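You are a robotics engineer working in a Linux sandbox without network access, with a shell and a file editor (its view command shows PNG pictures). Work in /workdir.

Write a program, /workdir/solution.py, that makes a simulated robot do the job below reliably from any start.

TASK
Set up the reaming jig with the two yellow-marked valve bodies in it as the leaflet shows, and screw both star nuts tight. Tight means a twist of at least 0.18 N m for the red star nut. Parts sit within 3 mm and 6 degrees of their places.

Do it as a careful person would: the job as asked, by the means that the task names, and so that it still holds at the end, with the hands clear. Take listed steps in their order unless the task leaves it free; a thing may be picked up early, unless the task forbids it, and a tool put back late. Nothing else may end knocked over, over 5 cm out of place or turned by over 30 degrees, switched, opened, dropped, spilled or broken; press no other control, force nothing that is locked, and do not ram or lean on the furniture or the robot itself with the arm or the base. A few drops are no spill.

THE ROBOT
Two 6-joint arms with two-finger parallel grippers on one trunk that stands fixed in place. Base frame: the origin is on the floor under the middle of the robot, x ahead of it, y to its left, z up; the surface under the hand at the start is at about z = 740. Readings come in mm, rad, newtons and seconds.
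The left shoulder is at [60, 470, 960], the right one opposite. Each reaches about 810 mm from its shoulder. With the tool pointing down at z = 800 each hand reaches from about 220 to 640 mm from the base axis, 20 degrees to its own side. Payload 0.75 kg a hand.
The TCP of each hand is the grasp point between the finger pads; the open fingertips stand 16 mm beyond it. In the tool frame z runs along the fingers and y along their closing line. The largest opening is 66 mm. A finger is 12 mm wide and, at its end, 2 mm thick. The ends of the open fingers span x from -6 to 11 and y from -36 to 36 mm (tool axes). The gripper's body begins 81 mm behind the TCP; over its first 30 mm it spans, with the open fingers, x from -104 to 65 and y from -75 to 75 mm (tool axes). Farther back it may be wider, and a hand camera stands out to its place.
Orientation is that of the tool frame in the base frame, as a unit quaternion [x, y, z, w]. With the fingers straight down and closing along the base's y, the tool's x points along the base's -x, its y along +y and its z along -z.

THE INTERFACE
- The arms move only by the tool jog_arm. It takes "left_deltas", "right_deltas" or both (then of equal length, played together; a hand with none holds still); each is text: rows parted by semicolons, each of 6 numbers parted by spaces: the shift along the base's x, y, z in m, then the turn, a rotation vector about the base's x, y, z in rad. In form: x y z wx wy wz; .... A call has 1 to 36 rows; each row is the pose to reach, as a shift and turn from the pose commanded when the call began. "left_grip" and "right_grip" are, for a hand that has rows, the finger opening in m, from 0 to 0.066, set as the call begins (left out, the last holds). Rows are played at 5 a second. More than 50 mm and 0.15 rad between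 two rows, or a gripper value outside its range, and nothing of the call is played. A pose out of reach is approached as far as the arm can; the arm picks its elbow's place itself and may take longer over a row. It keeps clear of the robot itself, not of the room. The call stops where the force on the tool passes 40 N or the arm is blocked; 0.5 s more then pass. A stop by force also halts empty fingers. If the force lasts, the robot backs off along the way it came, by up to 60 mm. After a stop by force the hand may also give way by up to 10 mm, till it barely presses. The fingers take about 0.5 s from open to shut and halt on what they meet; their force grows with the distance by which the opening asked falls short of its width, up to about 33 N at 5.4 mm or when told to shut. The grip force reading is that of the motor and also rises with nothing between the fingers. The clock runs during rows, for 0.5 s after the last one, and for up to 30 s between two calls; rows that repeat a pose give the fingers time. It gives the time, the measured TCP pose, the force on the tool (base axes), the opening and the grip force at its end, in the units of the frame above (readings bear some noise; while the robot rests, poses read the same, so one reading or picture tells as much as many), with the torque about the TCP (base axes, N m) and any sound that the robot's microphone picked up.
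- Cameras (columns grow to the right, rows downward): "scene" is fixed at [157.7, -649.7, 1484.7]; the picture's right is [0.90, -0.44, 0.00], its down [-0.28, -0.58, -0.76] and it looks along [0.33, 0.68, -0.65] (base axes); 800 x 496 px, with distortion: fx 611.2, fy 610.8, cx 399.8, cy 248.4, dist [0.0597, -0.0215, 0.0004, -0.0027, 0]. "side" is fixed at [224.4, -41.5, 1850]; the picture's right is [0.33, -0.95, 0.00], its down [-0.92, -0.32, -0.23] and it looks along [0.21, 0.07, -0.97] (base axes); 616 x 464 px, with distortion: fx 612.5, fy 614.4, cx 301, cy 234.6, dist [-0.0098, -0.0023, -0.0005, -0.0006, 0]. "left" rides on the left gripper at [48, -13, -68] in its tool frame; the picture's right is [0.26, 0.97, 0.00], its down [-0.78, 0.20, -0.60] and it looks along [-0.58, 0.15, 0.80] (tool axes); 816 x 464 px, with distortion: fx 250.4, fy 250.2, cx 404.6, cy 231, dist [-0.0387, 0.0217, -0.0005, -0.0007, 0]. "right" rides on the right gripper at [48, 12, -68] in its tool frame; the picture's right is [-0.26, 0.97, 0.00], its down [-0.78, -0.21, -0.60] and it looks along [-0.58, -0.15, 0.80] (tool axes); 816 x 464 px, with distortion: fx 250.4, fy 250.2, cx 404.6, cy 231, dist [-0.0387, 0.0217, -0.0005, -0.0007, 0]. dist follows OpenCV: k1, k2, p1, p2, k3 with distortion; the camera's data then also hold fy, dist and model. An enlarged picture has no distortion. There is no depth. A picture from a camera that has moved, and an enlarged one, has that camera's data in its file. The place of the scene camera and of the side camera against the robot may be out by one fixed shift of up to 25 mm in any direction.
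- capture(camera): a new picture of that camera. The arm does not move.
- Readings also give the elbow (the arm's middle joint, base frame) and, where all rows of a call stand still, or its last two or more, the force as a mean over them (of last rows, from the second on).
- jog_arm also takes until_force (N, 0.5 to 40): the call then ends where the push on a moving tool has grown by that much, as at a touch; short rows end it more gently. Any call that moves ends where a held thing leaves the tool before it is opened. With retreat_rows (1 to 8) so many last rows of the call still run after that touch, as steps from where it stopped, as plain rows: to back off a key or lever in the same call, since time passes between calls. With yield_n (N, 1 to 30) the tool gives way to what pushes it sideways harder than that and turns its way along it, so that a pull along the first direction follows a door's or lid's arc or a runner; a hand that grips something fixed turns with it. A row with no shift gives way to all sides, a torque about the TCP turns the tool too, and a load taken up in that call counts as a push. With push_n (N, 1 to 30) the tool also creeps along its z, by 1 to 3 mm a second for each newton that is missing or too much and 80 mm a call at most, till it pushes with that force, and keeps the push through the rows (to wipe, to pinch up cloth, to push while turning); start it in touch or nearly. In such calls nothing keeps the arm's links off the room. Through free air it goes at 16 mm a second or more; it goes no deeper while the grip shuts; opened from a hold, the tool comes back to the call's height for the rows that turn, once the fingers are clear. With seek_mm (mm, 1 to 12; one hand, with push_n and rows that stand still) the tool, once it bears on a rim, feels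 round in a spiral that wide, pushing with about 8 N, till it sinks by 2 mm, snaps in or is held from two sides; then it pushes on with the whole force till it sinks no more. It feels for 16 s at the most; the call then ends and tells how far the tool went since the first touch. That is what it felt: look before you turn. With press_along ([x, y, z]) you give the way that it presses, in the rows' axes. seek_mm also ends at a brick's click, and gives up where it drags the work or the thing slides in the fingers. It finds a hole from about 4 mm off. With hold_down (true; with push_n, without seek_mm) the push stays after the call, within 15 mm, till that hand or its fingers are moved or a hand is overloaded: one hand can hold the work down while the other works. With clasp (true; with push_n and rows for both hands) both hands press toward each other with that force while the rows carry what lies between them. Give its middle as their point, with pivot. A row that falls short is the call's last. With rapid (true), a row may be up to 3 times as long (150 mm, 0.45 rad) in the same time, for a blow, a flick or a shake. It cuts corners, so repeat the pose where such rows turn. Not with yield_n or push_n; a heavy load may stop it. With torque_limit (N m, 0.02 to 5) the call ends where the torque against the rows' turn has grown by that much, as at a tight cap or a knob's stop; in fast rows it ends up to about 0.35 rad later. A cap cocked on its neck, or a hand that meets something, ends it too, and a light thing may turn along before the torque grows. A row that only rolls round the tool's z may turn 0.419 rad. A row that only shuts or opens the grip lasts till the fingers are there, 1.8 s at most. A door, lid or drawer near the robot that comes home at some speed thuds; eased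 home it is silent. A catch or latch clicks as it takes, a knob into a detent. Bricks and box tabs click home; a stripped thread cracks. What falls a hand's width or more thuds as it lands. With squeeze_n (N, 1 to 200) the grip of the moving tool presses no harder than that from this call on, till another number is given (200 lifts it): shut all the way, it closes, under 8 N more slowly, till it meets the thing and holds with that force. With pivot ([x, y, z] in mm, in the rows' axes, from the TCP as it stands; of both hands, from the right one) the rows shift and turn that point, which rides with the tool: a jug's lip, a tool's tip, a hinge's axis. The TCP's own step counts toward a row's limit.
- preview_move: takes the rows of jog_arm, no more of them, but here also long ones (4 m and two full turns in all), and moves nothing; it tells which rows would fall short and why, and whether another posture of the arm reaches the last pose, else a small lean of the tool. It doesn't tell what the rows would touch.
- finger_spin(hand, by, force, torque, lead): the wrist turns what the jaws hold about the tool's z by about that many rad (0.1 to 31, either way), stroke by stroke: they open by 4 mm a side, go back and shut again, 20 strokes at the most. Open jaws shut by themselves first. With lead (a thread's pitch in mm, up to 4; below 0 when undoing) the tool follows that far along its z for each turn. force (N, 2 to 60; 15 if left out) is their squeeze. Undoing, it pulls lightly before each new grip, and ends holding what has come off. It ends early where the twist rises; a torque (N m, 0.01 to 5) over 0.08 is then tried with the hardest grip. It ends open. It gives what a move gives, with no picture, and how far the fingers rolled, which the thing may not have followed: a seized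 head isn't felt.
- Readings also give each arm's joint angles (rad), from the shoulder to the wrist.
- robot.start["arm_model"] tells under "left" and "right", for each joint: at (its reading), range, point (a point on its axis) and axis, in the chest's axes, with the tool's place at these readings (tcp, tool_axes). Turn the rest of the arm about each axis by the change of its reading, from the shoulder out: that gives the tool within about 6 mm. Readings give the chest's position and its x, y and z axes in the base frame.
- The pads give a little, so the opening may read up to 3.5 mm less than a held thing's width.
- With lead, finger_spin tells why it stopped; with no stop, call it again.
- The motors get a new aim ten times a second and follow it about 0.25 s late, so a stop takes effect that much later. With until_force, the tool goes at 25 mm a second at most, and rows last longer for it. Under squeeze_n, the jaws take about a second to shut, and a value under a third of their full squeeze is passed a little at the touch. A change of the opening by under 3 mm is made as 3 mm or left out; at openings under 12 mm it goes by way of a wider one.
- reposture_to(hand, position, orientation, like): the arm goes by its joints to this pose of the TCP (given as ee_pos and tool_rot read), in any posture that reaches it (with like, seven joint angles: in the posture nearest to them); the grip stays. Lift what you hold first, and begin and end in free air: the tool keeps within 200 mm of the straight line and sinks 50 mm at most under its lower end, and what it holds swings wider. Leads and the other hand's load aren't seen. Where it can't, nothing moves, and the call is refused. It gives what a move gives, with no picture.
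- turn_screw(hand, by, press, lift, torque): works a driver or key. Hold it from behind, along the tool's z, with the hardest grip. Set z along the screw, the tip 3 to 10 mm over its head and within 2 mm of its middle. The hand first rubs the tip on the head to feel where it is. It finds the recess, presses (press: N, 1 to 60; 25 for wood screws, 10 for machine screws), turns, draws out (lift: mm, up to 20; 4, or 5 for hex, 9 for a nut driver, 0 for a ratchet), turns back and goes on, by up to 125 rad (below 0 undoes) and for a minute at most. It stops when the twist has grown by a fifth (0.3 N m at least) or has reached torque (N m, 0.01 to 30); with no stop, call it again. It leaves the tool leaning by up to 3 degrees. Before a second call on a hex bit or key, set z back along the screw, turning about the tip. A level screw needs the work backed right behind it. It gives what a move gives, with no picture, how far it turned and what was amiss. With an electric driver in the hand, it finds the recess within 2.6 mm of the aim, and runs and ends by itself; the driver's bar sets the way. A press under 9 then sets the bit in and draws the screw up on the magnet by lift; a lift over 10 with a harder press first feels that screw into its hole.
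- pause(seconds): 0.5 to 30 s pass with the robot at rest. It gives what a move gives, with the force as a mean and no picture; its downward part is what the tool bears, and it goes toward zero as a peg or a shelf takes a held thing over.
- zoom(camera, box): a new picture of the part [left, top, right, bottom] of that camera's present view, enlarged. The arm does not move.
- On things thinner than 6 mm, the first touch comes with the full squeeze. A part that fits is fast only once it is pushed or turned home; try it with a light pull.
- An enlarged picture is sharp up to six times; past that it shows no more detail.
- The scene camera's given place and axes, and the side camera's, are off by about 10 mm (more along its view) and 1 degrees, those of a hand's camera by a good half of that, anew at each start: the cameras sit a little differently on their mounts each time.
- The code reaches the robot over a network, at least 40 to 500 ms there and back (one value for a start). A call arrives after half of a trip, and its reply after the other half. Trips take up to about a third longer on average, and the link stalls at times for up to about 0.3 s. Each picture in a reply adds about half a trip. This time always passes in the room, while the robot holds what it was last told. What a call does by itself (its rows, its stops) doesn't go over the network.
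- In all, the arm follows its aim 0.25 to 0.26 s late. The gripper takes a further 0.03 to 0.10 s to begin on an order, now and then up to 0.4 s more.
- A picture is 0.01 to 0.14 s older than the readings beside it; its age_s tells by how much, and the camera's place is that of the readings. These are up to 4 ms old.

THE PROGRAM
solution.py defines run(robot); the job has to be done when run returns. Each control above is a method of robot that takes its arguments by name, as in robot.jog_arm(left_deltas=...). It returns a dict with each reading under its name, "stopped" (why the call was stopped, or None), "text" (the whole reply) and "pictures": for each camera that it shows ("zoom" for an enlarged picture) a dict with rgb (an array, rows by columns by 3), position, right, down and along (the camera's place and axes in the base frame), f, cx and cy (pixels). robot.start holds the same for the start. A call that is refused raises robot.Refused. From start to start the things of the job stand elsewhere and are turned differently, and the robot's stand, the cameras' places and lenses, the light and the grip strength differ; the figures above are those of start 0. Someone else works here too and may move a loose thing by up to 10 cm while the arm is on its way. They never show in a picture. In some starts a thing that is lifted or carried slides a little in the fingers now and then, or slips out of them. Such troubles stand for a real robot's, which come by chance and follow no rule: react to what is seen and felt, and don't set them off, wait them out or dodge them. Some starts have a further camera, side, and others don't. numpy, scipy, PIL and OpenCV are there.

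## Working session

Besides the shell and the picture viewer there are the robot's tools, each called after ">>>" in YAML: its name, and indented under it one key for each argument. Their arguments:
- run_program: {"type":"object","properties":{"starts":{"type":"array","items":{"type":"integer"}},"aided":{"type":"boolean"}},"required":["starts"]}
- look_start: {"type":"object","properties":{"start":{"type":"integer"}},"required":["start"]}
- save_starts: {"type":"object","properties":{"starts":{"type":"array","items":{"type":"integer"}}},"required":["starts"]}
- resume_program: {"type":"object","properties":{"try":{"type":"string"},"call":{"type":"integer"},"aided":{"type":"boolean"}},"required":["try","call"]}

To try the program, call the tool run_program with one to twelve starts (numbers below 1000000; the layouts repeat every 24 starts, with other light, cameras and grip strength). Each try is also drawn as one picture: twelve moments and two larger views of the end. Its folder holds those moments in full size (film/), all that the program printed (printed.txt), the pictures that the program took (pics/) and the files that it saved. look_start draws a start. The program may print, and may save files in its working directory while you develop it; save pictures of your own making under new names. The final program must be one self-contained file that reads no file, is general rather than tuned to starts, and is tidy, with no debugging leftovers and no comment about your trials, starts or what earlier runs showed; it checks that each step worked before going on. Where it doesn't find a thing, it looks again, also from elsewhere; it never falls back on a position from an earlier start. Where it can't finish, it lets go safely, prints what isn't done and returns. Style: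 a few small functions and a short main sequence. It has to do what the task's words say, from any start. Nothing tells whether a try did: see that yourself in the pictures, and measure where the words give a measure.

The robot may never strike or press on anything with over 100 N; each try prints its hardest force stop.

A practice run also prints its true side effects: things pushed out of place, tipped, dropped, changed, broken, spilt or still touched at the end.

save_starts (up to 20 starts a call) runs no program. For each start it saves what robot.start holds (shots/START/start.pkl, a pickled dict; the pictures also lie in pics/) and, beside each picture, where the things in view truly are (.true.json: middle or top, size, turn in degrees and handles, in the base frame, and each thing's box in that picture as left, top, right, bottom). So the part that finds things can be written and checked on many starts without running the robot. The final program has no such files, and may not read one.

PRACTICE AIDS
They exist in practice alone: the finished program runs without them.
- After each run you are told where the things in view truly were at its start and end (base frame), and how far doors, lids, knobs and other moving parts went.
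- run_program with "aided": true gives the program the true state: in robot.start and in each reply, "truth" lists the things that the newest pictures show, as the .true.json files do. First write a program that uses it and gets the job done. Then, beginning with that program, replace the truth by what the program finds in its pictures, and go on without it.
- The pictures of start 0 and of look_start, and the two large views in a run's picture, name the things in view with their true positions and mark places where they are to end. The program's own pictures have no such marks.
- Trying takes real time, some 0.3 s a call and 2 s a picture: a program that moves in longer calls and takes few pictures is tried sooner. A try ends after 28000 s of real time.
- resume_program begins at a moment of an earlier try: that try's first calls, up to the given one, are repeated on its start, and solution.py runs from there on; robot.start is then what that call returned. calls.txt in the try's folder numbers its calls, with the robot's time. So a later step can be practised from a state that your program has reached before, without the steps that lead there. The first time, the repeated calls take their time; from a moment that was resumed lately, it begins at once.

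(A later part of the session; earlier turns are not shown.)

```bash
cd /workdir; tail -40 runs/041_start173/log.txt | cut -c1-220; echo ======; tail -40 runs/041_start223/log.txt | cut -c1-220; cat runs/041_start173/printed.txt runs/041_start223/printed.txt | tail
```

```text
 871  1785    cal 0.98 [0.4 -0.1 0.4] [-0.2 -0.2 0.0] 4.61
 873  1788    settle [0.3 0.5 -0.4]
 875  1797   stroke 0.76 <-1.1 0.6 -0.6 y-39.6 t0.4> 0.06 31.60
 879  1809    settle [0.1 -0.1 1.0]
 880  1810    settle [-0.4 -0.1 -1.5]
 881  1811    settle [-0.4 -0.2 -1.1]
 883  1820   stroke 1.53 <-0.6 0.2 -0.5 y-39.4 t0.3> 0.04 32.20
 887  1831    settle [-0.1 0.2 1.0]
 888  1832    settle [-0.5 0.1 1.1]
 889  1833    settle [-0.4 0.1 0.7]
 891  1842   stroke 2.29 <-0.8 0.2 -2.7 y-39.5 t0.1> 0.04 32.40
 896  1862   stroke 3.06 <-0.7 0.3 -2.3 y-39.5 t0.2> 0.03 31.60
 900  1873    settle [0.1 -0.3 -1.4]
 901  1874    settle [-0.6 -0.1 -1.4]
 902  1875    settle [0.5 0.0 1.0]
 904  1884   stroke 3.82 <-0.7 0.3 -5.2 y-39.5 t0.1> 0.03 32.20
 909  1904   stroke 4.58 <-0.2 -0.2 -4.1 y-39.6 t0.2> 0.03 32.40
 914  1924   stroke 5.35 <-0.5 -0.1 -6.0 y-39.6 t0.1> 0.03 31.60
 918  1935    settle [0.9 -0.2 1.3]
 919  1936    settle [0.8 0.2 0.7]
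 921  1945   stroke 6.11 <-1.2 0.4 -7.3 y-39.5 t0.3> 0.07 32.20
 940  1981   stroke 6.87 <-0.6 0.1 -7.3 y-39.3 t0.3> 0.08 32.20
 944  1993    settle [0.1 -0.8 -1.1]
 945  1994    settle [0.9 -0.0 1.2]
 946  1995    settle [0.1 0.6 -1.0]
 962  2020   stroke 7.64 <-1.5 0.7 -6.4 y-39.5 t0.2> 0.10 31.60
 966  2032    settle [-0.1 0.1 -1.5]
 967  2032    settle [-0.4 -0.2 -0.1]
 980  2053   stroke 8.26 <-2.1 -0.3 -7.7 y2.6 t0.3> 0.38 31.60
 981  2055 TROUBLE the arm fell short
 981  2055 NOTE screw right 0.00 220.00 8.26
 986  2066    cal 0.97 [0.0 0.0 -0.1] [-0.1 -0.2 -0.1] 2.16
 989  2071   stroke 8.32 <-0.1 0.3 -6.1 y167.7 t0.0> 0.41 31.60
 990  2073 TROUBLE the arm fell short
 990  2073 NOTE screw right 0.00 220.00 8.32
 995  2078    cal 0.98 [0.5 -0.2 0.1] [-0.1 -0.3 -0.1] 3.21
 998  2083   stroke 8.37 <-1.0 0.2 -6.3 y167.9 t0.2> 0.44 31.60
 999  2085 TROUBLE the arm fell short
 999  2085 NOTE FAILED the arm fell short
1006  2098 NOTE end
======
 791  1589 NOTE sunk 6.70 0.11 0.05 0.05
 793  1591    cal 0.92 [0.4 0.3 0.9] [0.5 -0.1 -0.0] 10.79
 793  1591   seat 0.79 [-1.6 -0.9 -1.0] 2.69
 793  1591 NOTE screw right 0.00 220.00 0.00
 797  1601    cal 0.94 [-0.5 -0.0 0.3] [0.3 0.2 0.2] 4.62
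 800  1612   stroke 0.76 <0.2 -1.1 -2.3 y-39.7 t0.3> 0.01 31.50
 805  1633   stroke 1.53 <0.3 -0.9 -1.6 y-39.7 t0.2> 0.10 32.30
 809  1646    settle [0.6 -0.6 -0.7]
 811  1655   stroke 2.29 <0.6 -1.4 -1.9 y-39.7 t0.2> 0.05 32.30
 815  1668    settle [0.7 -0.0 0.7]
 817  1677   stroke 3.06 <-0.1 -0.8 -3.3 y-40.1 t0.2> 0.04 31.50
 821  1690    settle [-1.2 -0.7 0.1]
 822  1691    settle [0.1 -0.3 -1.2]
 823  1692    settle [0.4 -0.1 -1.2]
 825  1702   stroke 3.82 <-0.0 -0.8 -3.1 y-39.9 t0.0> 0.05 32.10
 830  1722   stroke 4.58 <-0.5 -0.7 -4.2 y-39.8 t0.1> 0.04 32.30
 834  1735    settle [-2.1 -0.7 1.1]
 835  1736    settle [1.7 0.9 0.4]
 836  1737    settle [-0.3 -0.6 -1.7]
 838  1746   stroke 5.35 <0.8 -1.3 -4.0 y-39.7 t0.1> 0.07 31.50
 843  1767   stroke 6.11 <-0.4 -0.5 -5.9 y-39.5 t0.1> 0.07 32.30
 862  1806   stroke 6.87 <0.4 -0.9 -7.1 y-39.7 t0.1> 0.11 32.10
 881  1845   stroke 7.64 <-0.5 -0.3 -8.6 y-39.6 t0.1> 0.09 31.50
 885  1858    settle [0.4 -0.5 -0.0]
 897  1879   stroke 8.21 <1.7 -0.2 -7.3 y17.2 t0.1> 0.35 31.50
 901  1890    settle [0.4 0.0 -0.2]
 904  1895   stroke 8.32 <-1.0 0.1 -7.2 y152.9 t0.1> 0.36 31.50
 905  1896 TROUBLE the arm fell short
 905  1896 NOTE screw right 0.00 220.00 8.32
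 910  1903    cal 0.93 [-0.3 0.4 0.3] [0.5 0.2 -0.2] 12.50
 913  1909   stroke 8.37 <-1.8 -1.0 -7.6 y168.5 t0.1> 0.50 32.30
 914  1911 TROUBLE the arm fell short
 914  1911 NOTE screw right 0.00 220.00 8.37
 919  1917    cal 0.91 [-0.6 0.2 0.4] [0.5 0.3 -0.2] 14.26
 922  1924   stroke 8.42 <-1.6 -1.2 -7.0 y168.8 t0.2> 0.53 32.30
 926  1930    settle [-0.4 0.5 0.4]
 928  1933   stroke 8.47 <-1.9 -1.1 -7.8 y169.0 t0.2> 0.50 32.30
 929  1934 TROUBLE the arm fell short
 929  1934 NOTE FAILED the arm fell short
 936  1948 NOTE end
```

```bash
cd /workdir; wc src/*.py; cat src/f_plan.py
```

```text
   286   1585  11968 src/a_geo.py
   187   1123   8099 src/b_models.py
   225   1574  11989 src/c_arm.py
   296   2184  16270 src/d_see.py
   152   1052   7850 src/f_plan.py
   323   2132  18132 src/g_bench.py
   551   3376  26088 src/h_work.py
  2020  13026 100396 total
from d_see import *  #dev


# ---------------------------------------------------------------- choosing grasps and ways

SLANTS = (8, 16, 23, 30, 37, 41, 45, 50, 55, 67, 80, 90, 127, 135, 143)
LEANS = np.radians([0, *(k * slant for slant in SLANTS for k in (1, -1)), 180])
PAD = np.array([PAD_X, 0, TIP - 3])
TAKING_PLAY, PUTTING_PLAY, EXTRA_MOVE = 14., 6., 2.5
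AT_A_PINCH = np.array([0, .065, .1, 0, .13, 0])
Move = namedtuple('Move', 'source target arm width grasp take put cost')


@lru_cache
def grasps(kind):
    """The ways to hold a thing: the tool's poses in the thing's frame, and the widths there."""
    tools = [tool_pose((0, 0, height + 3 * math.cos(lean) + 5 * abs(math.sin(lean))), yaw, lean) @ pose(-PAD)
             for (yaw, _, height), lean in product(kind.holds, LEANS)]
    return np.array(tools), np.repeat([width for _, width, _ in kind.holds], len(LEANS))


@lru_cache
def variants(kind, askew):
    """For each grasp, the tool's poses that give it and their extra costs.

    They differ by the thing's symmetry; askew, also by small turns that the thing follows as the fingers shut.
    """
    roll = 13 * DEG if kind.holds[0][2] > 5 else 5 * DEG
    tweaks = list(product((0, roll, -roll), (0, .33, -.33) if kind is VEE else (0,))) if askew else [(0, 0)]
    turns = np.array([spin(0, 0, 2 * PI * k / kind.turns) for k in range(kind.turns)])
    pads = grasps(kind)[0] @ pose(PAD)
    tools = [turns[:, None] @ spin(0, 0, skew) @ pads @ pose((0, 0, -9 * abs(r)), turn(r, 0, 0)) @ pose(-PAD)
             for r, skew in tweaks]
    costs = [1.5 * (r != 0) + 2.5 * (skew != 0) for r, skew in tweaks]
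    return np.concatenate(tools).swapaxes(0, 1), np.repeat(costs, kind.turns)


def room(arm, tool, gap, points, ceiling=25.):
    """How far the hand stays from the table and from the points."""
    fingers, palm, back = finger_shape(round(gap)), palm_shape(arm.side), inv(tool)
    tips = apply(tool, np.concatenate(fingers.corners[::2]))[:, 2].min()
    lowest = apply(tool, np.concatenate(palm.corners + fingers.corners[1::2]))[:, 2].min()
    points = points[points[:, 2] > min(tips - 1, lowest - ceiling)]
    inside = apply(back, points)
    return min(fingers.distance(inside[points[:, 2] > tips - 1], ceiling), palm.distance(inside, ceiling + 4) - 4,
               lowest - TABLE - 4, ceiling if tips > TABLE - 2.5 else -1)


def cramp(arm, tool, width, play, points, rise):
    """What tight room costs at a grasp and on the way up, and how much wider than the thing the fingers open there."""
    options = [(np.inf, play)]
    for play, extra in ((play, 0), (PUTTING_PLAY, 8)):
        if min(options)[0] > extra:
            space = room(arm, tool, width + play, points, 12.)
            if space > -3:
                space = min(space, room(arm, raised(tool, rise / 2), width + play, points, max(space, 1)))
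            if space > -3:
                options.append((extra + ((6 / (space + .5)) ** 2 - .23 if space > 1 else 24 - 8 * space), play))
    return min(options)


def strain(arm, tools, rise):
    """How awkward it is for the arm to work at each of these tool poses and straight above it."""
    costs, fair = np.full(tools.shape[:-2], np.inf), (np.abs(tools[..., 2, 1]) < .4) & (tools[..., 2, 2] < 0)
    if fair.any():
        tools = tools[fair]
        low, high = arm.solve(tools), arm.solve(raised(tools, rise))
        margin = np.minimum(np.minimum(low, high) - LOWEST, HIGHEST - np.maximum(low, high))
        sight = tools[:, 2, :3] @ unit(PAD - arm.mount[:3, 3])
        cost = (np.arccos(-tools[:, 2, 2].clip(-1, 1)) / (45 * DEG)) ** 2 + (np.maximum(0., sight + .75) / .35) ** 2
        cost += (np.maximum(1 - margin / .35, 0) ** 2).sum(1) * 1.5 + (np.maximum(1 - margin[:, 2] / .2, 0) * 2) ** 2
        cost += (low[:, 5] / 4) ** 2 + 10 * (margin.min(1) < 0)
        possible = (margin > -AT_A_PINCH).all(1) & (np.abs(low - high).max(1) < .6)
        possible &= arm.aloft(tools, 15) & arm.aloft(tools @ pose((0, 0, -20)), 5)
        costs[fair] = np.where(possible, cost, np.inf)
    return costs


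class Station:
    """A place where a thing is taken or put down, with the cost of each arm's grasps there.

    The costs start as the arm's strain alone; what tight room adds is worked out as it is needed.
    """

    def __init__(self, bench, kind, place, points, entry, play=TAKING_PLAY, seat=None, thing=None):
        self.arms, self.kind, self.place, self.play, self.seat, self.thing = bench.arms, kind, place, play, seat, thing
        self.entry, self.rise = entry, max(22., entry + 14)
        self.points = points[norm(points[:, :2] - place[:2, 3], axis=1) < 280]
        self.own = apply(place, kind.shape.skin())
        tools, extra = variants(kind, thing is not None)
        self.tools, extra = place @ tools, extra + 3 * (place[2, 2] < .9)
        self.costs = np.concatenate([strain(arm, self.tools, self.rise) + extra + bench.grudge(arm, self.tools)
                                     for arm in self.arms])
        self.least, self.checked = self.costs.min(1), np.zeros(self.costs.shape, bool)

    def choice(self, k):
        """The arm, the grasp's number and the tool's pose of a row's cheapest variant."""
        side, index = divmod(k, len(self.tools))
        return self.arms[side], index, self.tools[index, self.costs[k].argmin()]

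    def confirm(self, k):
        """Whether a row's cost is final; if not, works out more of it."""
        (arm, index, tool), best = self.choice(k), self.costs[k].argmin()
        if self.checked[k, best]:
            return True
        if palm_shape(arm.side).distance(apply(inv(tool), self.own), 6) > 5:
            self.costs[k, best] += cramp(arm, tool, grasps(self.kind)[1][index], self.play, self.points, self.rise)[0]
        else:
            self.costs[k, best] = np.inf
        self.least[k], self.checked[k, best] = self.costs[k].min(), True
        return False

    def ease(self):
        """The cost of the best of all grasps here."""
        while self.least.min() < np.inf and not self.confirm(self.least.argmin()):
            pass
        return self.least.min()


def cheapest_chain(sources, stops, seat, direct):
    """By the costs as they stand: the legs from a source by way of stops to a seat, as (from, to, row)."""
    stations = [seat, *stops]
    table = np.array([station.least for station in stations])
    ahead = np.r_[0, np.full(len(stops), np.inf)]
    for _ in range(3):
        ahead[1:] = (table[1:] + (table + ahead[:, None]).min(0)).min(1) + EXTRA_MOVE
    table += ahead[:, None]
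    choices = table if direct else np.r_[np.full_like(table[:1], np.inf), table[1:]]
    here, legs = min(sources, key=lambda source: (source.least + choices.min(0)).min()), []
    while here is not seat:
        total = choices + here.least
        if total.min() == np.inf:
            return []
        i, k = np.unravel_index(total.argmin(), total.shape)
        legs.append((here, stations[i], k))
        here, choices = stations[i], table
    return legs


def route(sources, stops, seat, direct=True):
    """The first move on the cheapest way from one of the sources to a seat, with the cost of the whole way; or None."""
    while True:
        legs = cheapest_chain(sources, stops, seat, direct)
        if not legs:
            return None
        if all(station.confirm(k) for *ends, k in legs for station in ends):
            source, target, k = legs[0]
            (arm, index, take), put = source.choice(k), target.choice(k)[2]
            turned = source.costs[k].argmin() % source.kind.turns
            cost = sum(a.least[row] + b.least[row] + EXTRA_MOVE for a, b, row in legs) - EXTRA_MOVE
            width, grasp = grasps(source.kind)[1][index], variants(source.kind, False)[0][index, turned]
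            return Move(source, target, arm, width, grasp, take, put, cost)
```

```bash
cd /workdir; cat src/h_work.py
```

```text
from g_bench import *  #dev


# ---------------------------------------------------------------- taking and putting

# Fingers that are told to shut all the way would shoot a slipping thing off the table.
SQUEEZE = 7.
AIMS = np.r_[np.zeros((2, 3)), ring(1.5, 0, 4), ring(2.8, 0, 6)]


def locate(bench, arm, thing):
    """Looks at a loose thing from close by, and fails if it is not where it was."""
    before = thing.place
    view = bench.look(arm)
    if thing not in bench.things:
        raise Trouble(f'the {thing.kind.name} has gone')
    height = apply(thing.place, thing.kind.corners)[:, 2].min() - TABLE
    guess, sink = (raised(thing.place, -height), 1.) if height < 4 else (thing.place, 2.)
    lean = .008 if thing.upright and (thing.kind is PILLAR or height < 4) else .05
    guesses = [(guess, 2.), (guess, 6.)]
    if thing.kind in (BUSH, NUT):
        guesses.append((guess @ pose(thing.kind.middle) @ UPSIDE_DOWN @ pose(-thing.kind.middle), 3.))
    fits = [refine(view, thing.kind, guess, bench.others(view, thing), slack, sink, lean) for guess, slack in guesses]
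    log('  fits', *[share for _, share in fits])  #dev
    place, share = max(fits, key=lambda fit: fit[1] + .1 * (fit is fits[0]))
    log('  locate', before, place, share)  #dev
    dev.snap(view, bench, 'locate', [Thing(thing.kind, place)], thing)  #dev
    if share < .45:
        bench.lose(thing)
        raise Trouble(f'the {thing.kind.name} does not show')
    thing.place, thing.doubt = thing.kind.turned(place, before), norm(apply(inv(camera(view)), thing.middle))
    moved = untwist(inv(before) @ thing.place)
    if norm(moved[:3]) > 10 or norm(moved[3:]) > 12 * DEG:
        raise Trouble(f'the {thing.kind.name} lies otherwise')


def take(bench, move):
    arm, thing, width, tool = move.arm, move.source.thing, move.width, move.take
    approach = inv(thing.place) @ tool
    hover = apply(thing.place, thing.kind.corners)[:, 2].max() + 14 - apply(tool, PAD)[2]
    outlook, points, wide = raised(tool, hover) @ pose((0, 0, -15)), bench.points(), min(66., width + 30)
    while room(arm, raised(outlook, -8), wide, points) < 5 and outlook[2, 3] < 1000:
        outlook = raised(outlook, 10)
    bench.travel(arm, outlook, wide)
    locate(bench, arm, thing)
    tool = thing.place @ approach
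    cost, play = cramp(arm, tool, width, TAKING_PLAY, bench.points(thing), move.source.rise)
    if cost > move.cost + 30:
        raise Trouble(f'something is in the way of the {thing.kind.name}')
    arm.slide(raised(tool, hover - 5), opening=width + play)
    arm.settle(raised(tool, hover - 5), 2., 4.)
    if norm(arm.miss(tool)[:2]) > 5:
        raise Trouble('the hand does not come to its place')
    arm.slide(raised(tool, 1))
    arm.settle(tool, 1.2, 1.2, tries=2)
    if arm.miss(tool)[2] < -1.2:
        tool = raised(tool, -arm.miss(tool)[2])
        arm.ease(raised(tool, .8))
    with suppress(Trouble):
        arm.grip(width - SQUEEZE)
    log('  gripped', arm.gap, width, arm.miss(tool))  #dev
    if arm.reply['stopped'] or arm.empty() or arm.gap > width + 3:
        arm.grip(max(width + play, arm.gap + 4))
        arm.slide(raised(tool, hover))
        bench.lose(thing)
        raise Trouble(f'the {thing.kind.name} is not between the fingers')
    bench.things.remove(thing)
    arm.held, arm.grasp = thing, inv(arm.tool()) @ tool @ inv(move.grasp)
    arm.grasp[1, 3] = inv(move.grasp)[1, 3]
    arm.slide(raised(tool, move.source.rise))


def best_fit(view, kind, T, prior, moves, others, convincing):
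    """Fits a thing from its expected pose and, if that does not convince, from other starts."""
    def fitted(start, reaches):
        share, fit = fit_thing(view, kind, T, prior, reaches, others, start)
        moved = untwist(inv(T) @ fit)
        return share - .02 * math.sqrt(moved @ inv(prior) @ moved), fit
    fits = [fitted(T, (3, 2)), fitted(T, (7, 4, 2))]
    if max(score for score, _ in fits) < convincing:
        fits += [fitted(T @ move, (8, 4, 2)) for move in moves]
    return max(fits, key=lambda fit: fit[0])


def check_grasp(view):
    """Sees how the thing lies in the fingers, if it shows there."""
    arm = view.arm
    pads = inv(arm.grasp) @ pose(PAD)
    prior = adjoint(pads) @ spread(2.5, .7, 2.5, .02, .06, .03) @ adjoint(pads).T
    slips = [pads @ twist([x, 0, z, 0, pitch, 0]) @ inv(pads)
             for x, z, pitch in product((-4, 0, 4), (-4, 0, 4), (-.15, 0, .15))]
    share, T = best_fit(view, arm.held.kind, inv(arm.mount) @ arm.grasp, prior, slips, in_view(view, []), .8)
    d = untwist(pose(-PAD) @ arm.mount @ T @ inv(arm.grasp) @ pose(PAD)); log('  in hand', share, d[:3], np.degrees(d[3:]), arm.gap)  #dev
    if share > .35:
        arm.grasp = arm.mount @ T
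    else:
        arm.held.doubt = np.inf
    return share > .35


def lower(arm, place, entry):
    """Lowers the held thing in light steps till it sinks no more. Gives how far above its place it stays."""
    tool, foot = place @ inv(arm.grasp), apply(arm.grasp, (0, 0, arm.held.kind.corners[:, 2].min()))
    stalls = 0
    trace = []  #dev
    for _ in range(30):
        miss = arm.miss(tool, foot)
        height, inside = -miss[2], -miss[2] < entry - 2.5
        trace.append(miss)  #dev
        if height < 0 or stalls > (1 if height < 2 or not entry else 4 if inside else 2):
            break
        if height > entry + 4.5 or (entry and height > entry + 1 and norm(miss[:2]) > .9 and not stalls):
            level = max(min(entry + 3, height), height - 7)
        else:
            level = max(height - (6 if height < entry - 6 and not stalls else 3.2 + stalls / 2), -3)
        shift = (ring(1.2, 0, 3)[stalls % 3] * (stalls > 0) - miss.clip(-2, 2) * (.6, .6, 0)) * inside
        arm.slide(pose(shift) @ raised(tool, level), touching=level < entry + 1 or stalls > 0)
        stalls = stalls + 1 if level < height - 2 and height + arm.miss(tool, foot)[2] < .6 else 0
    log('  lower', *trace)  #dev
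    return height


def let_go(bench, arm):
    """Opens the fingers where the thing stands, and lifts them off it."""
    thing, tool = arm.held, arm.tool()
    thing.place = tool @ arm.grasp
    bench.things.append(thing)
    arm.held = None
    arm.grip(arm.gap + 2 + PUTTING_PLAY)
    top = apply(thing.place, thing.kind.corners)[:, 2].max()
    arm.slide(raised(tool, top + 16 - apply(tool, PAD)[2]))
    return thing


def put(bench, arm, place, tool, entry):
    """Carries the held thing to a place and lets it in, aiming anew where it stays on a rim."""
    kind, blocked = arm.held.kind, 0
    place = kind.turned(place, tool @ arm.grasp, kind.choice)
    bench.travel(arm, raised(place @ inv(arm.grasp), entry + 14))
    for tries, offset in enumerate(AIMS):
        if entry and arm.gap > arm.opening + SQUEEZE + 1.3:
            raise Trouble(f'the {kind.name} is askew in the fingers')
        view = bench.look(arm)
        if not check_grasp(view) and (entry or arm.empty()):
            raise Trouble(f'the {kind.name} does not show in the fingers')
        dev.snap(view, bench, 'above')  #dev
        seen = view.jig @ inv(bench.jig.place) @ place if view.jig is not None and entry else place
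        if not entry and kind.shape.distance(apply(inv(place), bench.points())) < 5:
            raise Trouble('the place is not free')
        height = lower(arm, pose(offset) @ seen, entry)
        # The rim of a shallow seat is only a little higher than its bottom.
        if height < (2 + tries / 4 if 0 < entry < 10 else max(.6 * entry, 3)):
            return
        arm.slide(raised(place @ inv(arm.grasp), max(entry, height) + 8), touching=True)
        blocked += height > entry + 6
        if blocked > 1:
            break
    raise Trouble(f'the {kind.name} does not go in')


def seen_in_seat(bench, arm, thing):
    """Looks at a thing in the jig. Gives the share of its edges found, its pose, and the pose that it should have."""
    kind, view = thing.kind, bench.look(arm)
    eye = camera(view) if view.jig is None else bench.jig.place @ inv(view.jig) @ camera(view)
    place = kind.turned(raised(bench.jig.place @ thing.seat, -thing.sunk), thing.place, kind.choice)
    middle = adjoint(pose(kind.middle))
    prior = middle @ spread(3, 3, 4, *[3 / kind.radius] * 3) @ middle.T
    cocked = [pose((x, y, 3.5), turn(y / kind.radius, -x / kind.radius, 0)) for x, y, _ in ring(4, 0, 4)]
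    moves = [inv(place) @ thing.place, *cocked, *map(pose, ring(4, 7, 4))]
    share, T = best_fit(view, kind, inv(eye) @ place, prior, moves, bench.others(view, thing), .95)
    log('  seat', share, apply(inv(place) @ eye @ T, kind.middle) - kind.middle, np.degrees(tilt(place, eye @ T)))  #dev
    dev.snap(view, bench, 'seat', [Thing(kind, camera(view) @ T)], thing)  #dev
    return share, eye @ T, place


def check_seat(bench, arm, thing):
    """Looks, twice if need be, whether a thing sits in its seat; if not, it counts as loose where it is."""
    for rise in (0, 25):
        if rise:
            arm.slide(raised(arm.tool(), rise) @ pose((12, 0, 0)))
        share, seen, place = seen_in_seat(bench, arm, thing)
        off = apply(seen, thing.kind.middle) - apply(place, thing.kind.middle)
        sight = apply(place, thing.kind.middle) - apply(arm.tool(), arm.mount[:3, 3])
        # Nothing can sit lower than its seat: that much of the offset is an error of distance.
        off -= min(off[2], 0) * sight / sight[2]
        if share > .45 and norm(off) < 3 and tilt(seen, place) < max(4 * DEG, 2.7 / thing.kind.radius):
            thing.place = place
            return
    thing.place, thing.seat = seen, None
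    if share < .55:
        bench.lose(thing)
    raise Trouble(f'the {thing.kind.name} is not in its seat')


# ---------------------------------------------------------------- the star nuts

STEP, TWIST, WIDE = 10 * DEG, .33, 46.


def stroke_range(arm, place, grasp, points):
    """The longest stretch of yaws over which a hand can go round a nut's axis, from its clockwise end."""
    tools = [place @ spin(0, 0, k * STEP) @ grasp for k in range(36)]
    qs = [arm.solve(tool) for tool in tools]
    fine = [arm.allows(q, -.1) and np.abs(q - last).max() < .45 and arm.aloft(tool)
            and room(arm, tool, WIDE, points, 8) > 6
            for tool, q, last in zip(tools, qs, np.roll(qs, 1, 0))]
    length, first = max(((fine * 2 + [False]).index(False, k) - k, k) for k in range(36))
    return first * STEP, (first + min(length - 1, 22)) * STEP


def plan_strokes(bench, nut):
    """The arm, the grasp and the stretch of yaws that suit a nut best."""
    place, points, plans = bench.jig.place @ nut.seat, bench.points(nut), []
    points = points[norm(points[:, :2] - place[:2, 3], axis=1) < 280]
    for arm, grasp in product(bench.arms, grasps(NUT)[0][:17]):
        low, high = stroke_range(arm, raised(place, -THREAD), grasp, points)
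        plans.append(((high - low) * grasp[2, 2] ** 2, arm, grasp, low, high))
    merit, *plan = max(plans, key=lambda plan: plan[0])
    if merit <= 0:
        raise Trouble('no hand can turn the star nut')
    return plan


def swing(arm, place, grasp, start, end, sink=0.):
    """Takes the hand round a nut's axis."""
    shares = np.linspace(0, 1, math.ceil(abs(end - start) / .12) + 1)
    arm.follow([arm.solve(raised(place, -sink * t) @ spin(0, 0, start + t * (end - start)) @ grasp) for t in shares],
               touching=True)


def stroke(arm, nut, place, grasp, start, end, feel):
    """Grips a nut and turns it clockwise, feeling for the twist near the end of its way. Gives the greatest twist."""
    tool = raised(place, -min(nut.sunk, THREAD)) @ spin(0, 0, start) @ grasp
    arm.slide(tool)
    arm.settle(tool, 1., 1., tries=3)
    arm.grip(0)
    if not 28 < arm.gap < 37:
        raise Trouble('the star nut is not between the fingers')
    yaw, felt = start, 0.
    while yaw > end + .01 and felt < TWIST:
        by = min(yaw - end, 1.5 * STEP if feel and nut.sunk > THREAD - 1 else 2 * PI)
        swing(arm, raised(place, -min(nut.sunk, THREAD) - 1.5), grasp, yaw, yaw - by, PITCH * by / (2 * PI))
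        yaw, nut.sunk = yaw - by, nut.sunk + PITCH * by / (2 * PI)
        felt = max(felt, arm.reply[arm.name + '_wrist_torque'][2])
    log('  stroke', nut.sunk, inv(place) @ arm.tool() @ inv(grasp), felt, arm.gap)  #dev
    arm.grip(WIDE)
    swing(arm, raised(place, -min(nut.sunk, THREAD)), grasp, yaw, start)
    return felt


def screw(bench, nut, tight):
    """Screws a nut down to its washer, or on until the twist shows twice that it is tight."""
    recover(bench)
    arm, grasp, low, high = plan_strokes(bench, nut)
    log('NOTE screw', arm.name, np.degrees(tilt(grasp, DOWN)), np.degrees(high - low), nut.sunk)  #dev
    bench.travel(arm, raised(bench.jig.place @ nut.seat, 22) @ spin(0, 0, high) @ grasp, WIDE)
    view = bench.look(arm)
    place = (bench.jig.place if view.jig is None else view.jig) @ nut.seat
    depth, twists = THREAD + (3 if tight else -.2), [0., 0.]
    while nut.sunk < depth - .01 and min(twists[-2:]) < TWIST:
        twists.append(stroke(arm, nut, place, grasp, high, max(low, high - (depth - nut.sunk) / PITCH * 2 * PI), tight))
    log('NOTE sunk', nut.sunk, *twists[-3:])  #dev
    nut.sunk = min(nut.sunk, THREAD + .5)
    arm.slide(raised(arm.tool(), 24))
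    share, seen, place = seen_in_seat(bench, arm, nut)
    nut.place, high = place, seen[2, 3] - place[2, 3]
    if share > .4 and high > 3:
        nut.sunk = max(0., nut.sunk - high)
        raise Trouble('the star nut has not come down')
    # Weak fingers ride over the lobes of a tight nut a little short of the full twist.
    if share < .4 or (tight and sorted(twists[-4:])[-2] < TWIST - .06):
        raise Trouble('the star nut is not tight')


# ---------------------------------------------------------------- the job

def resting_places(bench, kind, points, rests):
    """Free poses in which a thing can be put down for a change of grasp, each with its depth of entry."""
    found = [(hole, kind.entry) for hole in bench.holes(kind) if kind is PILLAR]
    free = (bench.bare > 0).astype(np.uint8)
    cells = ((points[:, :2] - bench.cells[0, 0, :2]) / 10).round().astype(int)
    free[tuple(cells.clip(0, np.array(free.shape) - 1).T)] = 0
    space = 10 * cv2.distanceTransform(free, cv2.DIST_L2, 5) - min(kind.radius, 40)
    cost = 3 * np.maximum(50 - space, 0) + 1e4 * (space < 12)
    for number, y in enumerate((0, 0, -200, 200, 0, 0, 0)):
        spot = bench.cells[np.unravel_index((cost + norm(bench.cells - (340, y, TABLE), axis=2)).argmin(), cost.shape)]
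        cost += 1e4 * (norm(bench.cells - spot, axis=2) < 80)
        near = points[norm(points - spot, axis=1) < kind.radius + 100]
        for rest in rests if number < 4 else rests[:1]:
            for yaw in np.arange(0, max(kind.period, .1) if rest[2, 2] > .9 else 2 * PI, PI / 4):
                place = flat(*spot, yaw) @ rest
                if rest[2, 2] > -.9 and kind.shape.distance(apply(inv(place), near)) > 8:
                    found.append((place, 0.))
    return found


def obstacles(bench, without, after=None):
    """Points on what stands in the way now, or once the steps up to a kind are done."""
    kinds = STEPS[:STEPS.index(after) + 1] if after else []
    coming = [apply(bench.jig.place @ seat, kind.shape.skin()) for kind in kinds for seat in kind.seats]
    return np.concatenate([bench.points(*without), *coming])


def source(bench, thing, after=None, without=()):
    entry = thing.kind.entry * (thing.middle[2] > TABLE + PLATE + 10)
    return Station(bench, thing.kind, thing.place, obstacles(bench, [thing, *without], after), entry, thing=thing)


def open_seats(bench, kind):
    return [seat for seat in kind.seats if not any(thing.seat is seat for thing in bench.built(kind))]


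def plan(bench, things, seats, early=False):
    """For each seat, the first move on the best way of one of the things to it; early, by way of a resting place."""
    kind, sources = things[0].kind, [source(bench, thing) for thing in things]
    after = STEPS[STEPS.index(kind) - 1] if early and kind is not VEE else None
    points = obstacles(bench, [] if things[1:] else things, after)
    tipped = [kind.rest(pose(axes=thing.place[:3, :3])) for thing in things if not thing.upright]
    rests = kind.rests[:1] + tipped if kind is VALVE else kind.rests if tipped or kind is PILLAR else kind.rests[:1]
    places = resting_places(bench, kind, points, rests)
    for seat in seats:
        target = Station(bench, kind, bench.jig.place @ seat, points, kind.entry, PUTTING_PLAY, seat)
        if seat is seats[0] or kind is PILLAR:
            stops = [Station(bench, kind, place, points, entry)
                     for place, entry in places if norm(place - target.place) > 1]
        move = route(sources, stops, target, not early)
        if move:
            yield move, seat


def set_down(bench, arm):
    """Puts the held thing on a free place: upright if the grasp allows, else on another face, else as it hangs."""
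    kind, points = arm.held.kind, bench.points()
    rests = [*kind.rests, kind.rest(pose(axes=(arm.tool() @ arm.grasp)[:3, :3]))]
    places = [(place @ spin(0, 0, 2 * PI * k / kind.turns), entry)
              for place, entry in resting_places(bench, kind, points, rests)
              for k in range(kind.turns) if not entry or arm.held.doubt < np.inf]
    tools = np.array([place for place, _ in places]).reshape(-1, 4, 4) @ inv(arm.grasp)
    ranks = [np.isclose([rest[2, 2] for rest in rests], place[2, 2], atol=1e-4).argmax() for place, _ in places]
    costs = strain(arm, tools, 28) + bench.grudge(arm, tools) + 10 * np.array(ranks)
    for k in np.argsort(costs)[:np.count_nonzero(costs < np.inf)]:
        if room(arm, tools[k], arm.gap + PUTTING_PLAY, points) > 4:
            bench.failures.append((arm, tools[k]))
            put(bench, arm, places[k][0], tools[k], places[k][1])
            bench.failures.pop()
            return let_go(bench, arm)
    raise Trouble(f'no place for the {kind.name}')


def recover(bench):
    """After a failed move: frees the hands, and finds what has fallen."""
    for arm in bench.arms:
        if arm.held and arm.empty():
            arm.held.place = arm.tool() @ arm.grasp
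            log('NOTE lost', arm.held.place)  #dev
            bench.lose(arm.held)
            arm.held = None
        if arm.held:
            set_down(bench, arm)
    if bench.fallen:
        bench.search(bench.fallen)


def review(bench, thing, seat):
    """Looks from the side whether a thing sits in a seat, and counts it as built in or as loose accordingly."""
    with suppress(Trouble):
        arm = bench.look_at(thing.middle, 0, 35 * DEG, 140).arm
        thing.seat = seat
        check_seat(bench, arm, thing)


def carry(bench, move):
    """Takes a thing from one station to another."""
    thing, arm, tool = move.source.thing, move.arm, move.take
    log('MOVE', thing.kind.name, thing.place, 'relay' if move.target.seat is None else move.target.seat[:2, 3], move.target.place, arm.name, move.width, move.cost, move.take, move.put)  #dev
    bench.last = origin = thing.middle
    try:
        take(bench, move)
        tool = move.put
        put(bench, arm, move.target.place, tool, move.target.entry)
    except Trouble:
        if norm(thing.middle - origin) < 10 and not (arm.held and arm.empty()):
            bench.failures.append((arm, tool))
        raise
    let_go(bench, arm)
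    if move.target.seat is not None:
        thing.seat = move.target.seat
        check_seat(bench, arm, thing)


def move_aside(bench, things):
    """Takes the first of these things that can be moved to a resting place."""
    for thing in things:
        for move, _ in plan(bench, [thing], open_seats(bench, thing.kind)[:1], early=True):
            carry(bench, move)
            return True
    return False


def hemmed_in(bench, thing):
    """Whether loose neighbours make a thing much harder to take."""
    return source(bench, thing).ease() > source(bench, thing, None, bench.loose()).ease() + 15


def make_room(bench, thing):
    """Moves aside the loose neighbour that is most in the way of taking a thing."""
    near = [other for other in bench.loose() if other.kind in STEPS[2:] and 1 < norm(other.middle - thing.middle) < 150]
    return move_aside(bench, sorted(near, key=lambda other: (source(bench, thing, None, [other]).ease(),
                                                             norm(other.middle - thing.middle))))


def fetch_early(bench, kind):
    """Brings out from behind the jig what could hardly be reached over it after this step."""
    def barred(thing):
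        without = bench.loose() if hemmed_in(bench, thing) else []
        now, soon, last = (source(bench, thing, after, without) for after in (None, kind, thing.kind))
        return last.ease() > 4 and soon.ease() > now.ease() + 1

    recover(bench)
    for _ in range(5):
        near = [thing for thing in bench.loose() if thing.kind in STEPS and thing.kind is not PILLAR
                and norm(thing.middle - bench.jig.middle) < 260 and barred(thing)]
        near.sort(key=lambda thing: source(bench, thing).ease())
        if not (move_aside(bench, near) or any(make_room(bench, thing) for thing in near if hemmed_in(bench, thing))):
            return


def build(bench, kind):
    """Brings one more thing of a kind into the jig; the hardest seat comes first."""
    dev.save(bench)  #dev
    recover(bench)
    bench.search(kind)
    for thing, seat in product(bench.loose(kind), open_seats(bench, kind)):
        if thing.upright and norm(thing.middle - apply(bench.jig.place @ seat, kind.middle)) < 7:
            review(bench, thing, seat)
    seats = open_seats(bench, kind)
    things = sorted(bench.loose(kind), key=lambda thing: thing.doubt)[:len(seats)]
    things = [thing for thing in things if bench.floor(thing.middle) > TABLE][:1] or things
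    if seats and not things:
        raise Barred(f'no {kind.name} was found')
    for _ in range(4 if seats else 0):
        move, seat = max(plan(bench, things, seats), key=lambda planned: planned[0].cost, default=(None, None))
        if (not move or move.cost > 20 and hemmed_in(bench, things[0])) and make_room(bench, things[0]):
            break
        if not move:
            raise Barred(f'no hand can take the {kind.name}')
        carry(bench, move)
        if move.target.seat is not None:
            return
        things, seats = [move.source.thing], [seat]
    if seats:
        raise Trouble(f'a {kind.name} is not at its seat yet')


def insist(tries, step, *arguments):
    """Repeats a step till it works."""
    for left in reversed(range(tries)):
        try:
            return step(*arguments)
        except Trouble as trouble:
            log('TROUBLE', trouble)  #dev
            if not left:
                raise


def take_out(bench, thing):
    """Moves a thing from the jig to a resting place."""
    recover(bench)
    thing.seat = None
    if thing in bench.things and bench.floor(thing.middle) > TABLE:
        move_aside(bench, [thing])


def check_supports(bench, kind):
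    """Clears the jig of a valve body or bridge that will not sit, and looks at what it has to rest on."""
    for thing in bench.loose(kind):
        insist(3, take_out, bench, thing)
    for thing in bench.built(VEE if kind is VALVE else VALVE):
        if all(norm(thing.middle - other.middle) > 55 for other in bench.built(kind)):
            review(bench, thing, thing.seat)


def dismantle(bench, kind):
    """Takes the jig apart as far as it takes to find and reach a thing that has fallen into it or behind it."""
    for thing in bench.built(WASHER) + bench.built(BUSH) + bench.built(BRIDGE):
        insist(3, take_out, bench, thing)
    bench.last, bench.fallen = bench.jig.middle, kind
    recover(bench)
    for stuck in [thing for thing in bench.loose(kind) if source(bench, thing).ease() > 30]:
        for thing in sorted(bench.built(VALVE) + bench.built(PILLAR),
                            key=lambda thing: norm(thing.middle - stuck.middle))[:2]:
            insist(3, take_out, bench, thing)
            if move_aside(bench, [stuck]):
                break


def fill(bench, kind):
    """Fills the seats of a kind."""
    if open_seats(bench, kind):
        with suppress(Trouble):
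            insist(4, fetch_early, bench, kind)
    while open_seats(bench, kind):
        insist(4, build, bench, kind)


def assemble(bench):
    """Goes through the leaflet's steps, and through them again where one keeps failing."""
    for left in reversed(range(5)):
        try:
            for kind in STEPS:
                fill(bench, kind)
            return
        except Trouble as trouble:
            if not left:
                raise
            log('NOTE step back', kind.name, trouble)  #dev
            with suppress(Trouble):
                if isinstance(trouble, Barred) and left % 2 == 0 and not bench.built(NUT):
                    dismantle(bench, kind)
                elif kind in (VALVE, BRIDGE):
                    check_supports(bench, kind)


def withdraw(bench):
    """Sets down what the hands hold and takes them clear."""
    with suppress(Trouble):
        insist(3, recover, bench)
    for arm in bench.arms if bench.jig else ():
        with suppress(Trouble):
            insist(3, bench.travel_alone, arm, arm.parking)


def job(bench):
    bench.survey()
    assemble(bench)
    # One nut screwed home alone would tip the bridge, so both are run down before either is tightened.
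    first, second = bench.built(NUT)
    for nut, tight in ((first, False), (second, True), (first, True)):
        dev.save(bench)  #dev
        insist(3, screw, bench, nut, tight)


def run(robot):
    bench = Bench(robot)
    try:
        job(bench)
    except Trouble as trouble:
        missing = [kind.name for kind in STEPS if len(bench.built(kind)) < len(kind.seats)]
        print(f'Not done: {trouble}.')
        print(f'Still to go in: {", ".join(missing) or "nothing"}. The star nuts are not both tight.')
    withdraw(bench)
```

```bash
cd /workdir; cat src/c_arm.py
```

```text
from b_models import *  #dev


# ---------------------------------------------------------------- the arms

SIDES = {'left': 1, 'right': -1}
DOWN = pose(axes=np.diag([-1., 1, -1]))
UPPER_ARM, FOREARM, HAND, CROOK = math.hypot(60, 300), 300., 200., math.atan2(60, 300)
LOWEST, HIGHEST = np.array([-1.6, -1.5, .55, -2.6, .3, -2.95]), np.array([1.6, 1.15, 2.9, 2.6, 2.1, 2.95])
SAG = np.array([0, 2.8, 1.8, 9, 9, 9]) / 1000
STICK, STICK_LOADED = np.array([2.8, 4, 7, 3, 4.4, 3]) / 1000, np.array([0, 1.45, 0, 0, 0, 0]) / 1000
TRUNK, CHEST = 185., 160.
LEAST_MOVE = np.array([.8, 1, 1.5, 2, 2, 2]) / 1000


def links(side, q):
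    """The frames of the six joints and of the tool."""
    steps = [((60, 470 * side, 960), (0, 0, -side * q[0])), ((0, 0, 0), (0, q[1], 0)),
             ((60, 0, 300), (0, q[2] - PI / 2, 0)), ((FOREARM, 0, 0), (-side * q[3], 0, 0)),
             ((0, 0, 0), (0, q[4], 0)), ((0, 0, 0), (-side * q[5], 0, 0)), ((HAND, 0, 0), (0, PI / 2, 0))]
    frames = [np.eye(4)]
    for place, rotation in steps:
        frames.append(frames[-1] @ pose(place, turn(*rotation)))
    return frames[1:]


def joints_for(side, T, least_elbow=.4):
    """The elbow-up joint angles for a tool pose or an array of them; out of reach, the arm points at it."""
    x, y, z = np.moveaxis(T[..., :3, 3] - HAND * T[..., :3, 2] - (60, 470 * side, 960), -1, 0)
    stretch = (x * x + y * y + z * z - UPPER_ARM ** 2 - FOREARM ** 2) / (2 * UPPER_ARM * FOREARM)
    bend, yaw = np.arccos(np.clip(stretch, -1, math.cos(least_elbow - CROOK))), np.arctan2(y, x)
    rise = np.arctan2(z, np.hypot(x, y)) + np.arctan2(FOREARM * np.sin(bend), UPPER_ARM + FOREARM * np.cos(bend))
    M = Rotation.from_euler('ZY', np.c_[np.ravel(yaw), np.ravel(bend - rise)]).inv().as_matrix()
    M = M.reshape(*T.shape[:-2], 3, 3) @ T[..., :3, :3]
    return np.stack([-side * yaw, PI / 2 - CROOK - rise, bend + CROOK, -side * np.arctan2(M[..., 1, 2], -M[..., 2, 2]),
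                     np.arccos(M[..., 0, 2].clip(-1, 1)), -side * np.arctan2(M[..., 0, 1], -M[..., 0, 0])], -1)


def joint_twists(side, frames):
    """How each joint moves the tool, as twists in the base frame."""
    axes = [-side * frames[0][:3, 2], frames[1][:3, 1], frames[2][:3, 1],
            -side * frames[3][:3, 0], frames[4][:3, 1], -side * frames[5][:3, 0]]
    return np.c_[np.cross([F[:3, 3] for F in frames[:6]], axes), axes].T


def tool_pose(place, yaw=0., lean=0.):
    """Fingers down, leaning away from the camera's side; at yaw 0 the camera is on the robot's side."""
    return flat(*place, yaw) @ spin(0, -lean, 0) @ DOWN


class Arm:
    """One arm, steered by its joint readings against sag and friction, and calibrated by its camera."""

    def __init__(self, robot, name):
        self.robot, self.name, self.side = robot, name, SIDES[name]
        self.read(robot.start)
        self.aim, self.edge, self.bias, self.slack = None, np.zeros(6), np.zeros(6), np.zeros(6)
        self.opening, self.held, self.grasp, self.partner, self.adrift = 66., None, None, None, True
        self.mount = inv(links(self.side, self.q)[-1]) @ View(robot.start['pictures'][name]).told
        self.errors = np.zeros(15)
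        self.doubt = spread(.03, .015, .015, .05, .03, .03, 15, 15, .5, .5, .3, 1.5, .004, .004, .004)
        self.parking = tool_pose((290, 480 * self.side, 1020))

    def read(self, reply):
        angles = np.delete(reply[self.name + '_joint angles'], 2)

        def misfit(q):
            frames = links(self.side, q)
            return np.r_[(q - angles) / .0003, (frames[-1][:3, 3] - reply[self.name + '_ee_pos']) / .04,
                         (frames[2][:3, 3] - reply[self.name + '_elbow']) / .06]
        self.q = least_squares(misfit, angles, method='lm', max_nfev=21).x
        self.gap, self.reply = reply[self.name + '_finger_gap'], reply

    def tool(self, q=None):
        """Where the fingers truly are at these joint readings."""
        q = self.q if q is None else q
        return pose(self.errors[6:9]) @ links(self.side, q + self.errors[:6])[-1] @ twist(self.errors[9:])

    def solve(self, T, least_elbow=.4):
        T = pose(-self.errors[6:9]) @ T @ inv(twist(self.errors[9:]))
        return joints_for(self.side, T, least_elbow + self.errors[2]) - self.errors[:6]

    def lifted(self, q, level):
        """Joint angles that hold the tool at a height straight above where these do, or as nearly as the joints can."""
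        T = self.tool(q)
        change = self.solve(raised(T, level - T[2, 3]), min(.8, q[2])) - q
        return np.clip(q + (change + PI) % (2 * PI) - PI, LOWEST - .15, HIGHEST + .1)

    def allows(self, q, spare=0.):
        return ((q > LOWEST - spare) & (q < HIGHEST + spare)).all(-1)

    def aloft(self, tool, margin=0.):
        """Whether the hand and the wrist keep off the robot's trunk, its shoulders and the table."""
        corners = np.concatenate(palm_shape(self.side).corners)
        x, y, z = np.moveaxis(tool[..., :3, :3] @ corners.T + tool[..., :3, 3:], -2, 0)
        return ((np.hypot(x, y) > TRUNK + margin) & ((x > CHEST + margin / 2) | (z > 960)) & (z > TABLE + 4)).all(-1)

    def uncertainty(self, q, frame):
        """How the calibration errors move the hand, as twists in a frame, and the covariance of that."""
        frames = links(self.side, q + self.errors[:6])
        hand = adjoint(inv(frame) @ self.tool(q))
        J = np.c_[adjoint(inv(frame)) @ np.c_[joint_twists(self.side, frames), np.eye(6, 3)], hand]
        return J, J @ self.doubt @ J.T + hand @ spread(.6, .6, .6, .003, .003, .003) @ hand.T

    def learn(self, J, prior, shift, posterior):
        """Takes in that the hand was seen off its reckoned pose by a twist."""
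        gain = self.doubt @ J.T @ inv(prior)
        self.errors = self.errors + gain @ shift
        self.doubt = self.doubt - gain @ (prior - posterior) @ gain.T

    def give(self, q):
        """How far each joint sags under its load, and half the width of its friction band."""
        frames = links(self.side, q)
        at = [F[:3, 3] for F in frames]
        weights = [(1, (at[1] + at[2]) / 2, 7.8), (2, (at[2] + at[3]) / 2, 7.4),
                   (5, apply(frames[6], (-12, 0, -120)), 8.3), (5, at[6], self.held.kind.weight if self.held else 0)]
        twists = joint_twists(self.side, frames)
        torque = sum(-w / 1000 * (twists[2] + twists[3] * p[1] - twists[4] * p[0]) * (np.arange(6) <= last)
                     for last, p, w in weights)
        return SAG * torque, STICK + STICK_LOADED * np.abs(torque) + self.slack

    def order(self, control, **arguments):
        try:
            self.read(getattr(self.robot, control)(**arguments))
        except self.robot.Refused as refusal:
            self.aim, self.adrift = self.q - self.give(self.q)[0], True
            raise Trouble(f'the robot refused: {refusal}') from None

    def play(self, aims, opening=None, **options):
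        """Sends joint aims as rows. After a stop, the pose commanded to either arm is only roughly known."""
        if opening is not None:
            self.opening = opening
            options[self.name + '_grip'] = opening / 1000
        for first in range(0, len(aims), 36):
            start, rows = links(self.side, self.aim)[-1], []
            for self.aim in aims[first:first + 36]:
                T = links(self.side, self.aim)[-1]
                row = np.r_[(T[:3, 3] - start[:3, 3]) / 1000, untwist(T @ inv(start))[3:]]
                rows.append(' '.join(f'{value:.6f}' for value in row))
            self.order('jog_arm', **{self.name + '_deltas': '; '.join(rows)}, **options)
            if self.reply['stopped'] or 'out of reach' in self.reply['text']:
                self.aim, self.edge, self.adrift, self.partner.adrift = self.q.copy(), np.zeros(6), True, True
                raise Trouble(self.reply['stopped'] or 'the arm fell short')

    def pace(self, a, b, step):
        """Joint angles from a to b, in rows that the robot takes; shorter ones with the arm stretched out."""
        n = 1
        while True:
            path = [a + (b - a) * k / n for k in range(n + 1)]
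            poses = [links(self.side, q)[-1] for q in path]
            moves = np.array([untwist(inv(A) @ B) for A, B in zip(poses, poses[1:])])
            bend = min(a[2], b[2]) - CROOK
            need = max(norm(moves[:, :3], axis=1).max() / min(step, 12 + 22 * bend ** 2),
                       norm(moves[:, 3:], axis=1).max() / .135,
                       abs(b[2] - a[2]) / n / (.02 + .12 * bend))
            if need <= 1:
                return path[1:]
            n = math.ceil(n * need)

    def follow(self, path, step=40., opening=None, hold=1, touching=False, **options):
        """Goes through joint readings, each joint leading by its friction and sag."""
        last, aims, moved = self.q, [self.aim], np.zeros(6, bool)
        for q in path:
            sag, stick = self.give(q)
            moves = np.abs(q - last) > LEAST_MOVE
            self.edge, moved = np.where(moves, np.sign(q - last), self.edge), moved | moves
            self.bias = self.bias * math.exp(-(norm(q - last) / .35) ** 2)
            aims += self.pace(aims[-1], np.where(moved, q - sag + self.edge * stick + self.bias, aims[0]), step)
            last = np.where(moves, q, last)
        self.play(aims[1:] + aims[-1:] * hold, opening, **options)
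        if not touching:
            short = moved * np.clip(path[-1] - self.q, -.012, .012)
            self.bias = self.bias + .4 * short
            # Overshooting sets a joint hunting, so the lead shrinks more readily than it grows.
            lag = self.edge * short * (not self.adrift)
            self.slack = np.clip(self.slack + np.where(lag > 0, .07, .14) * lag, -.002, .008)

    def repose(self, q):
        """Goes to joint angles through free air, and so comes to know the commanded pose."""
        T = links(self.side, q)[-1]
        self.order('reposture_to', hand=self.name, position=T[:3, 3].tolist(), like=np.insert(q, 2, 0).tolist(),
                   orientation=Rotation.from_matrix(T[:3, :3]).as_quat().tolist())
        self.aim, self.edge, self.bias, self.adrift = q, np.zeros(6), np.zeros(6), False

    def miss(self, T, point=(PAD_X, 0, TIP)):
        """How far a point of the hand is from where the tool pose T would have it."""
        return apply(T, point) - apply(self.tool(), point)

    def slide(self, T, step=12., **options):
        """Goes straight to a tool pose."""
        now = self.tool()
        n = int(norm(T[:3, 3] - now[:3, 3]) / 25) + 1
        move = untwist(inv(now) @ T)
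        path = [self.solve(now @ twist(move * k / n)) for k in range(1, n + 1)]
        if not all(self.allows(q, .14) for q in path):
            raise Trouble('out of reach')
        self.follow(path, step, **options)

    def settle(self, T, across=.7, upright=1.5, point=(PAD_X, 0, TIP), tries=6):
        """Corrects until a point of the hand is at its place."""
        for _ in range(tries):
            miss = self.miss(T, point)
            if norm(miss[:2]) < across and abs(miss[2]) < upright and norm(untwist(inv(T) @ self.tool())[3:]) < .012:
                return
            self.slide(T)
            log('   settle', self.miss(T, point))  #dev

    def ease(self, T):
        """Goes to a tool pose from pressing on something."""
        log('NOTE ease')  #dev
        self.bias = np.zeros(6)
        self.slide(T, touching=True)

    def empty(self):
        """Whether the fingers have closed on nothing."""
        return self.gap < self.opening + 2 or 'left the tool' in str(self.reply.get('stopped'))

    def grip(self, opening):
        self.play([self.aim] * 4, opening)

    def look(self):
        """A picture by the hand's camera, with the joint readings and the hand as it shows in it."""
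        view = View(self.robot.capture(camera=self.name)['pictures'][self.name])
        view.arm, view.q, view.hand = self, self.q, finger_shape(round(self.gap, 1))
        return view
```

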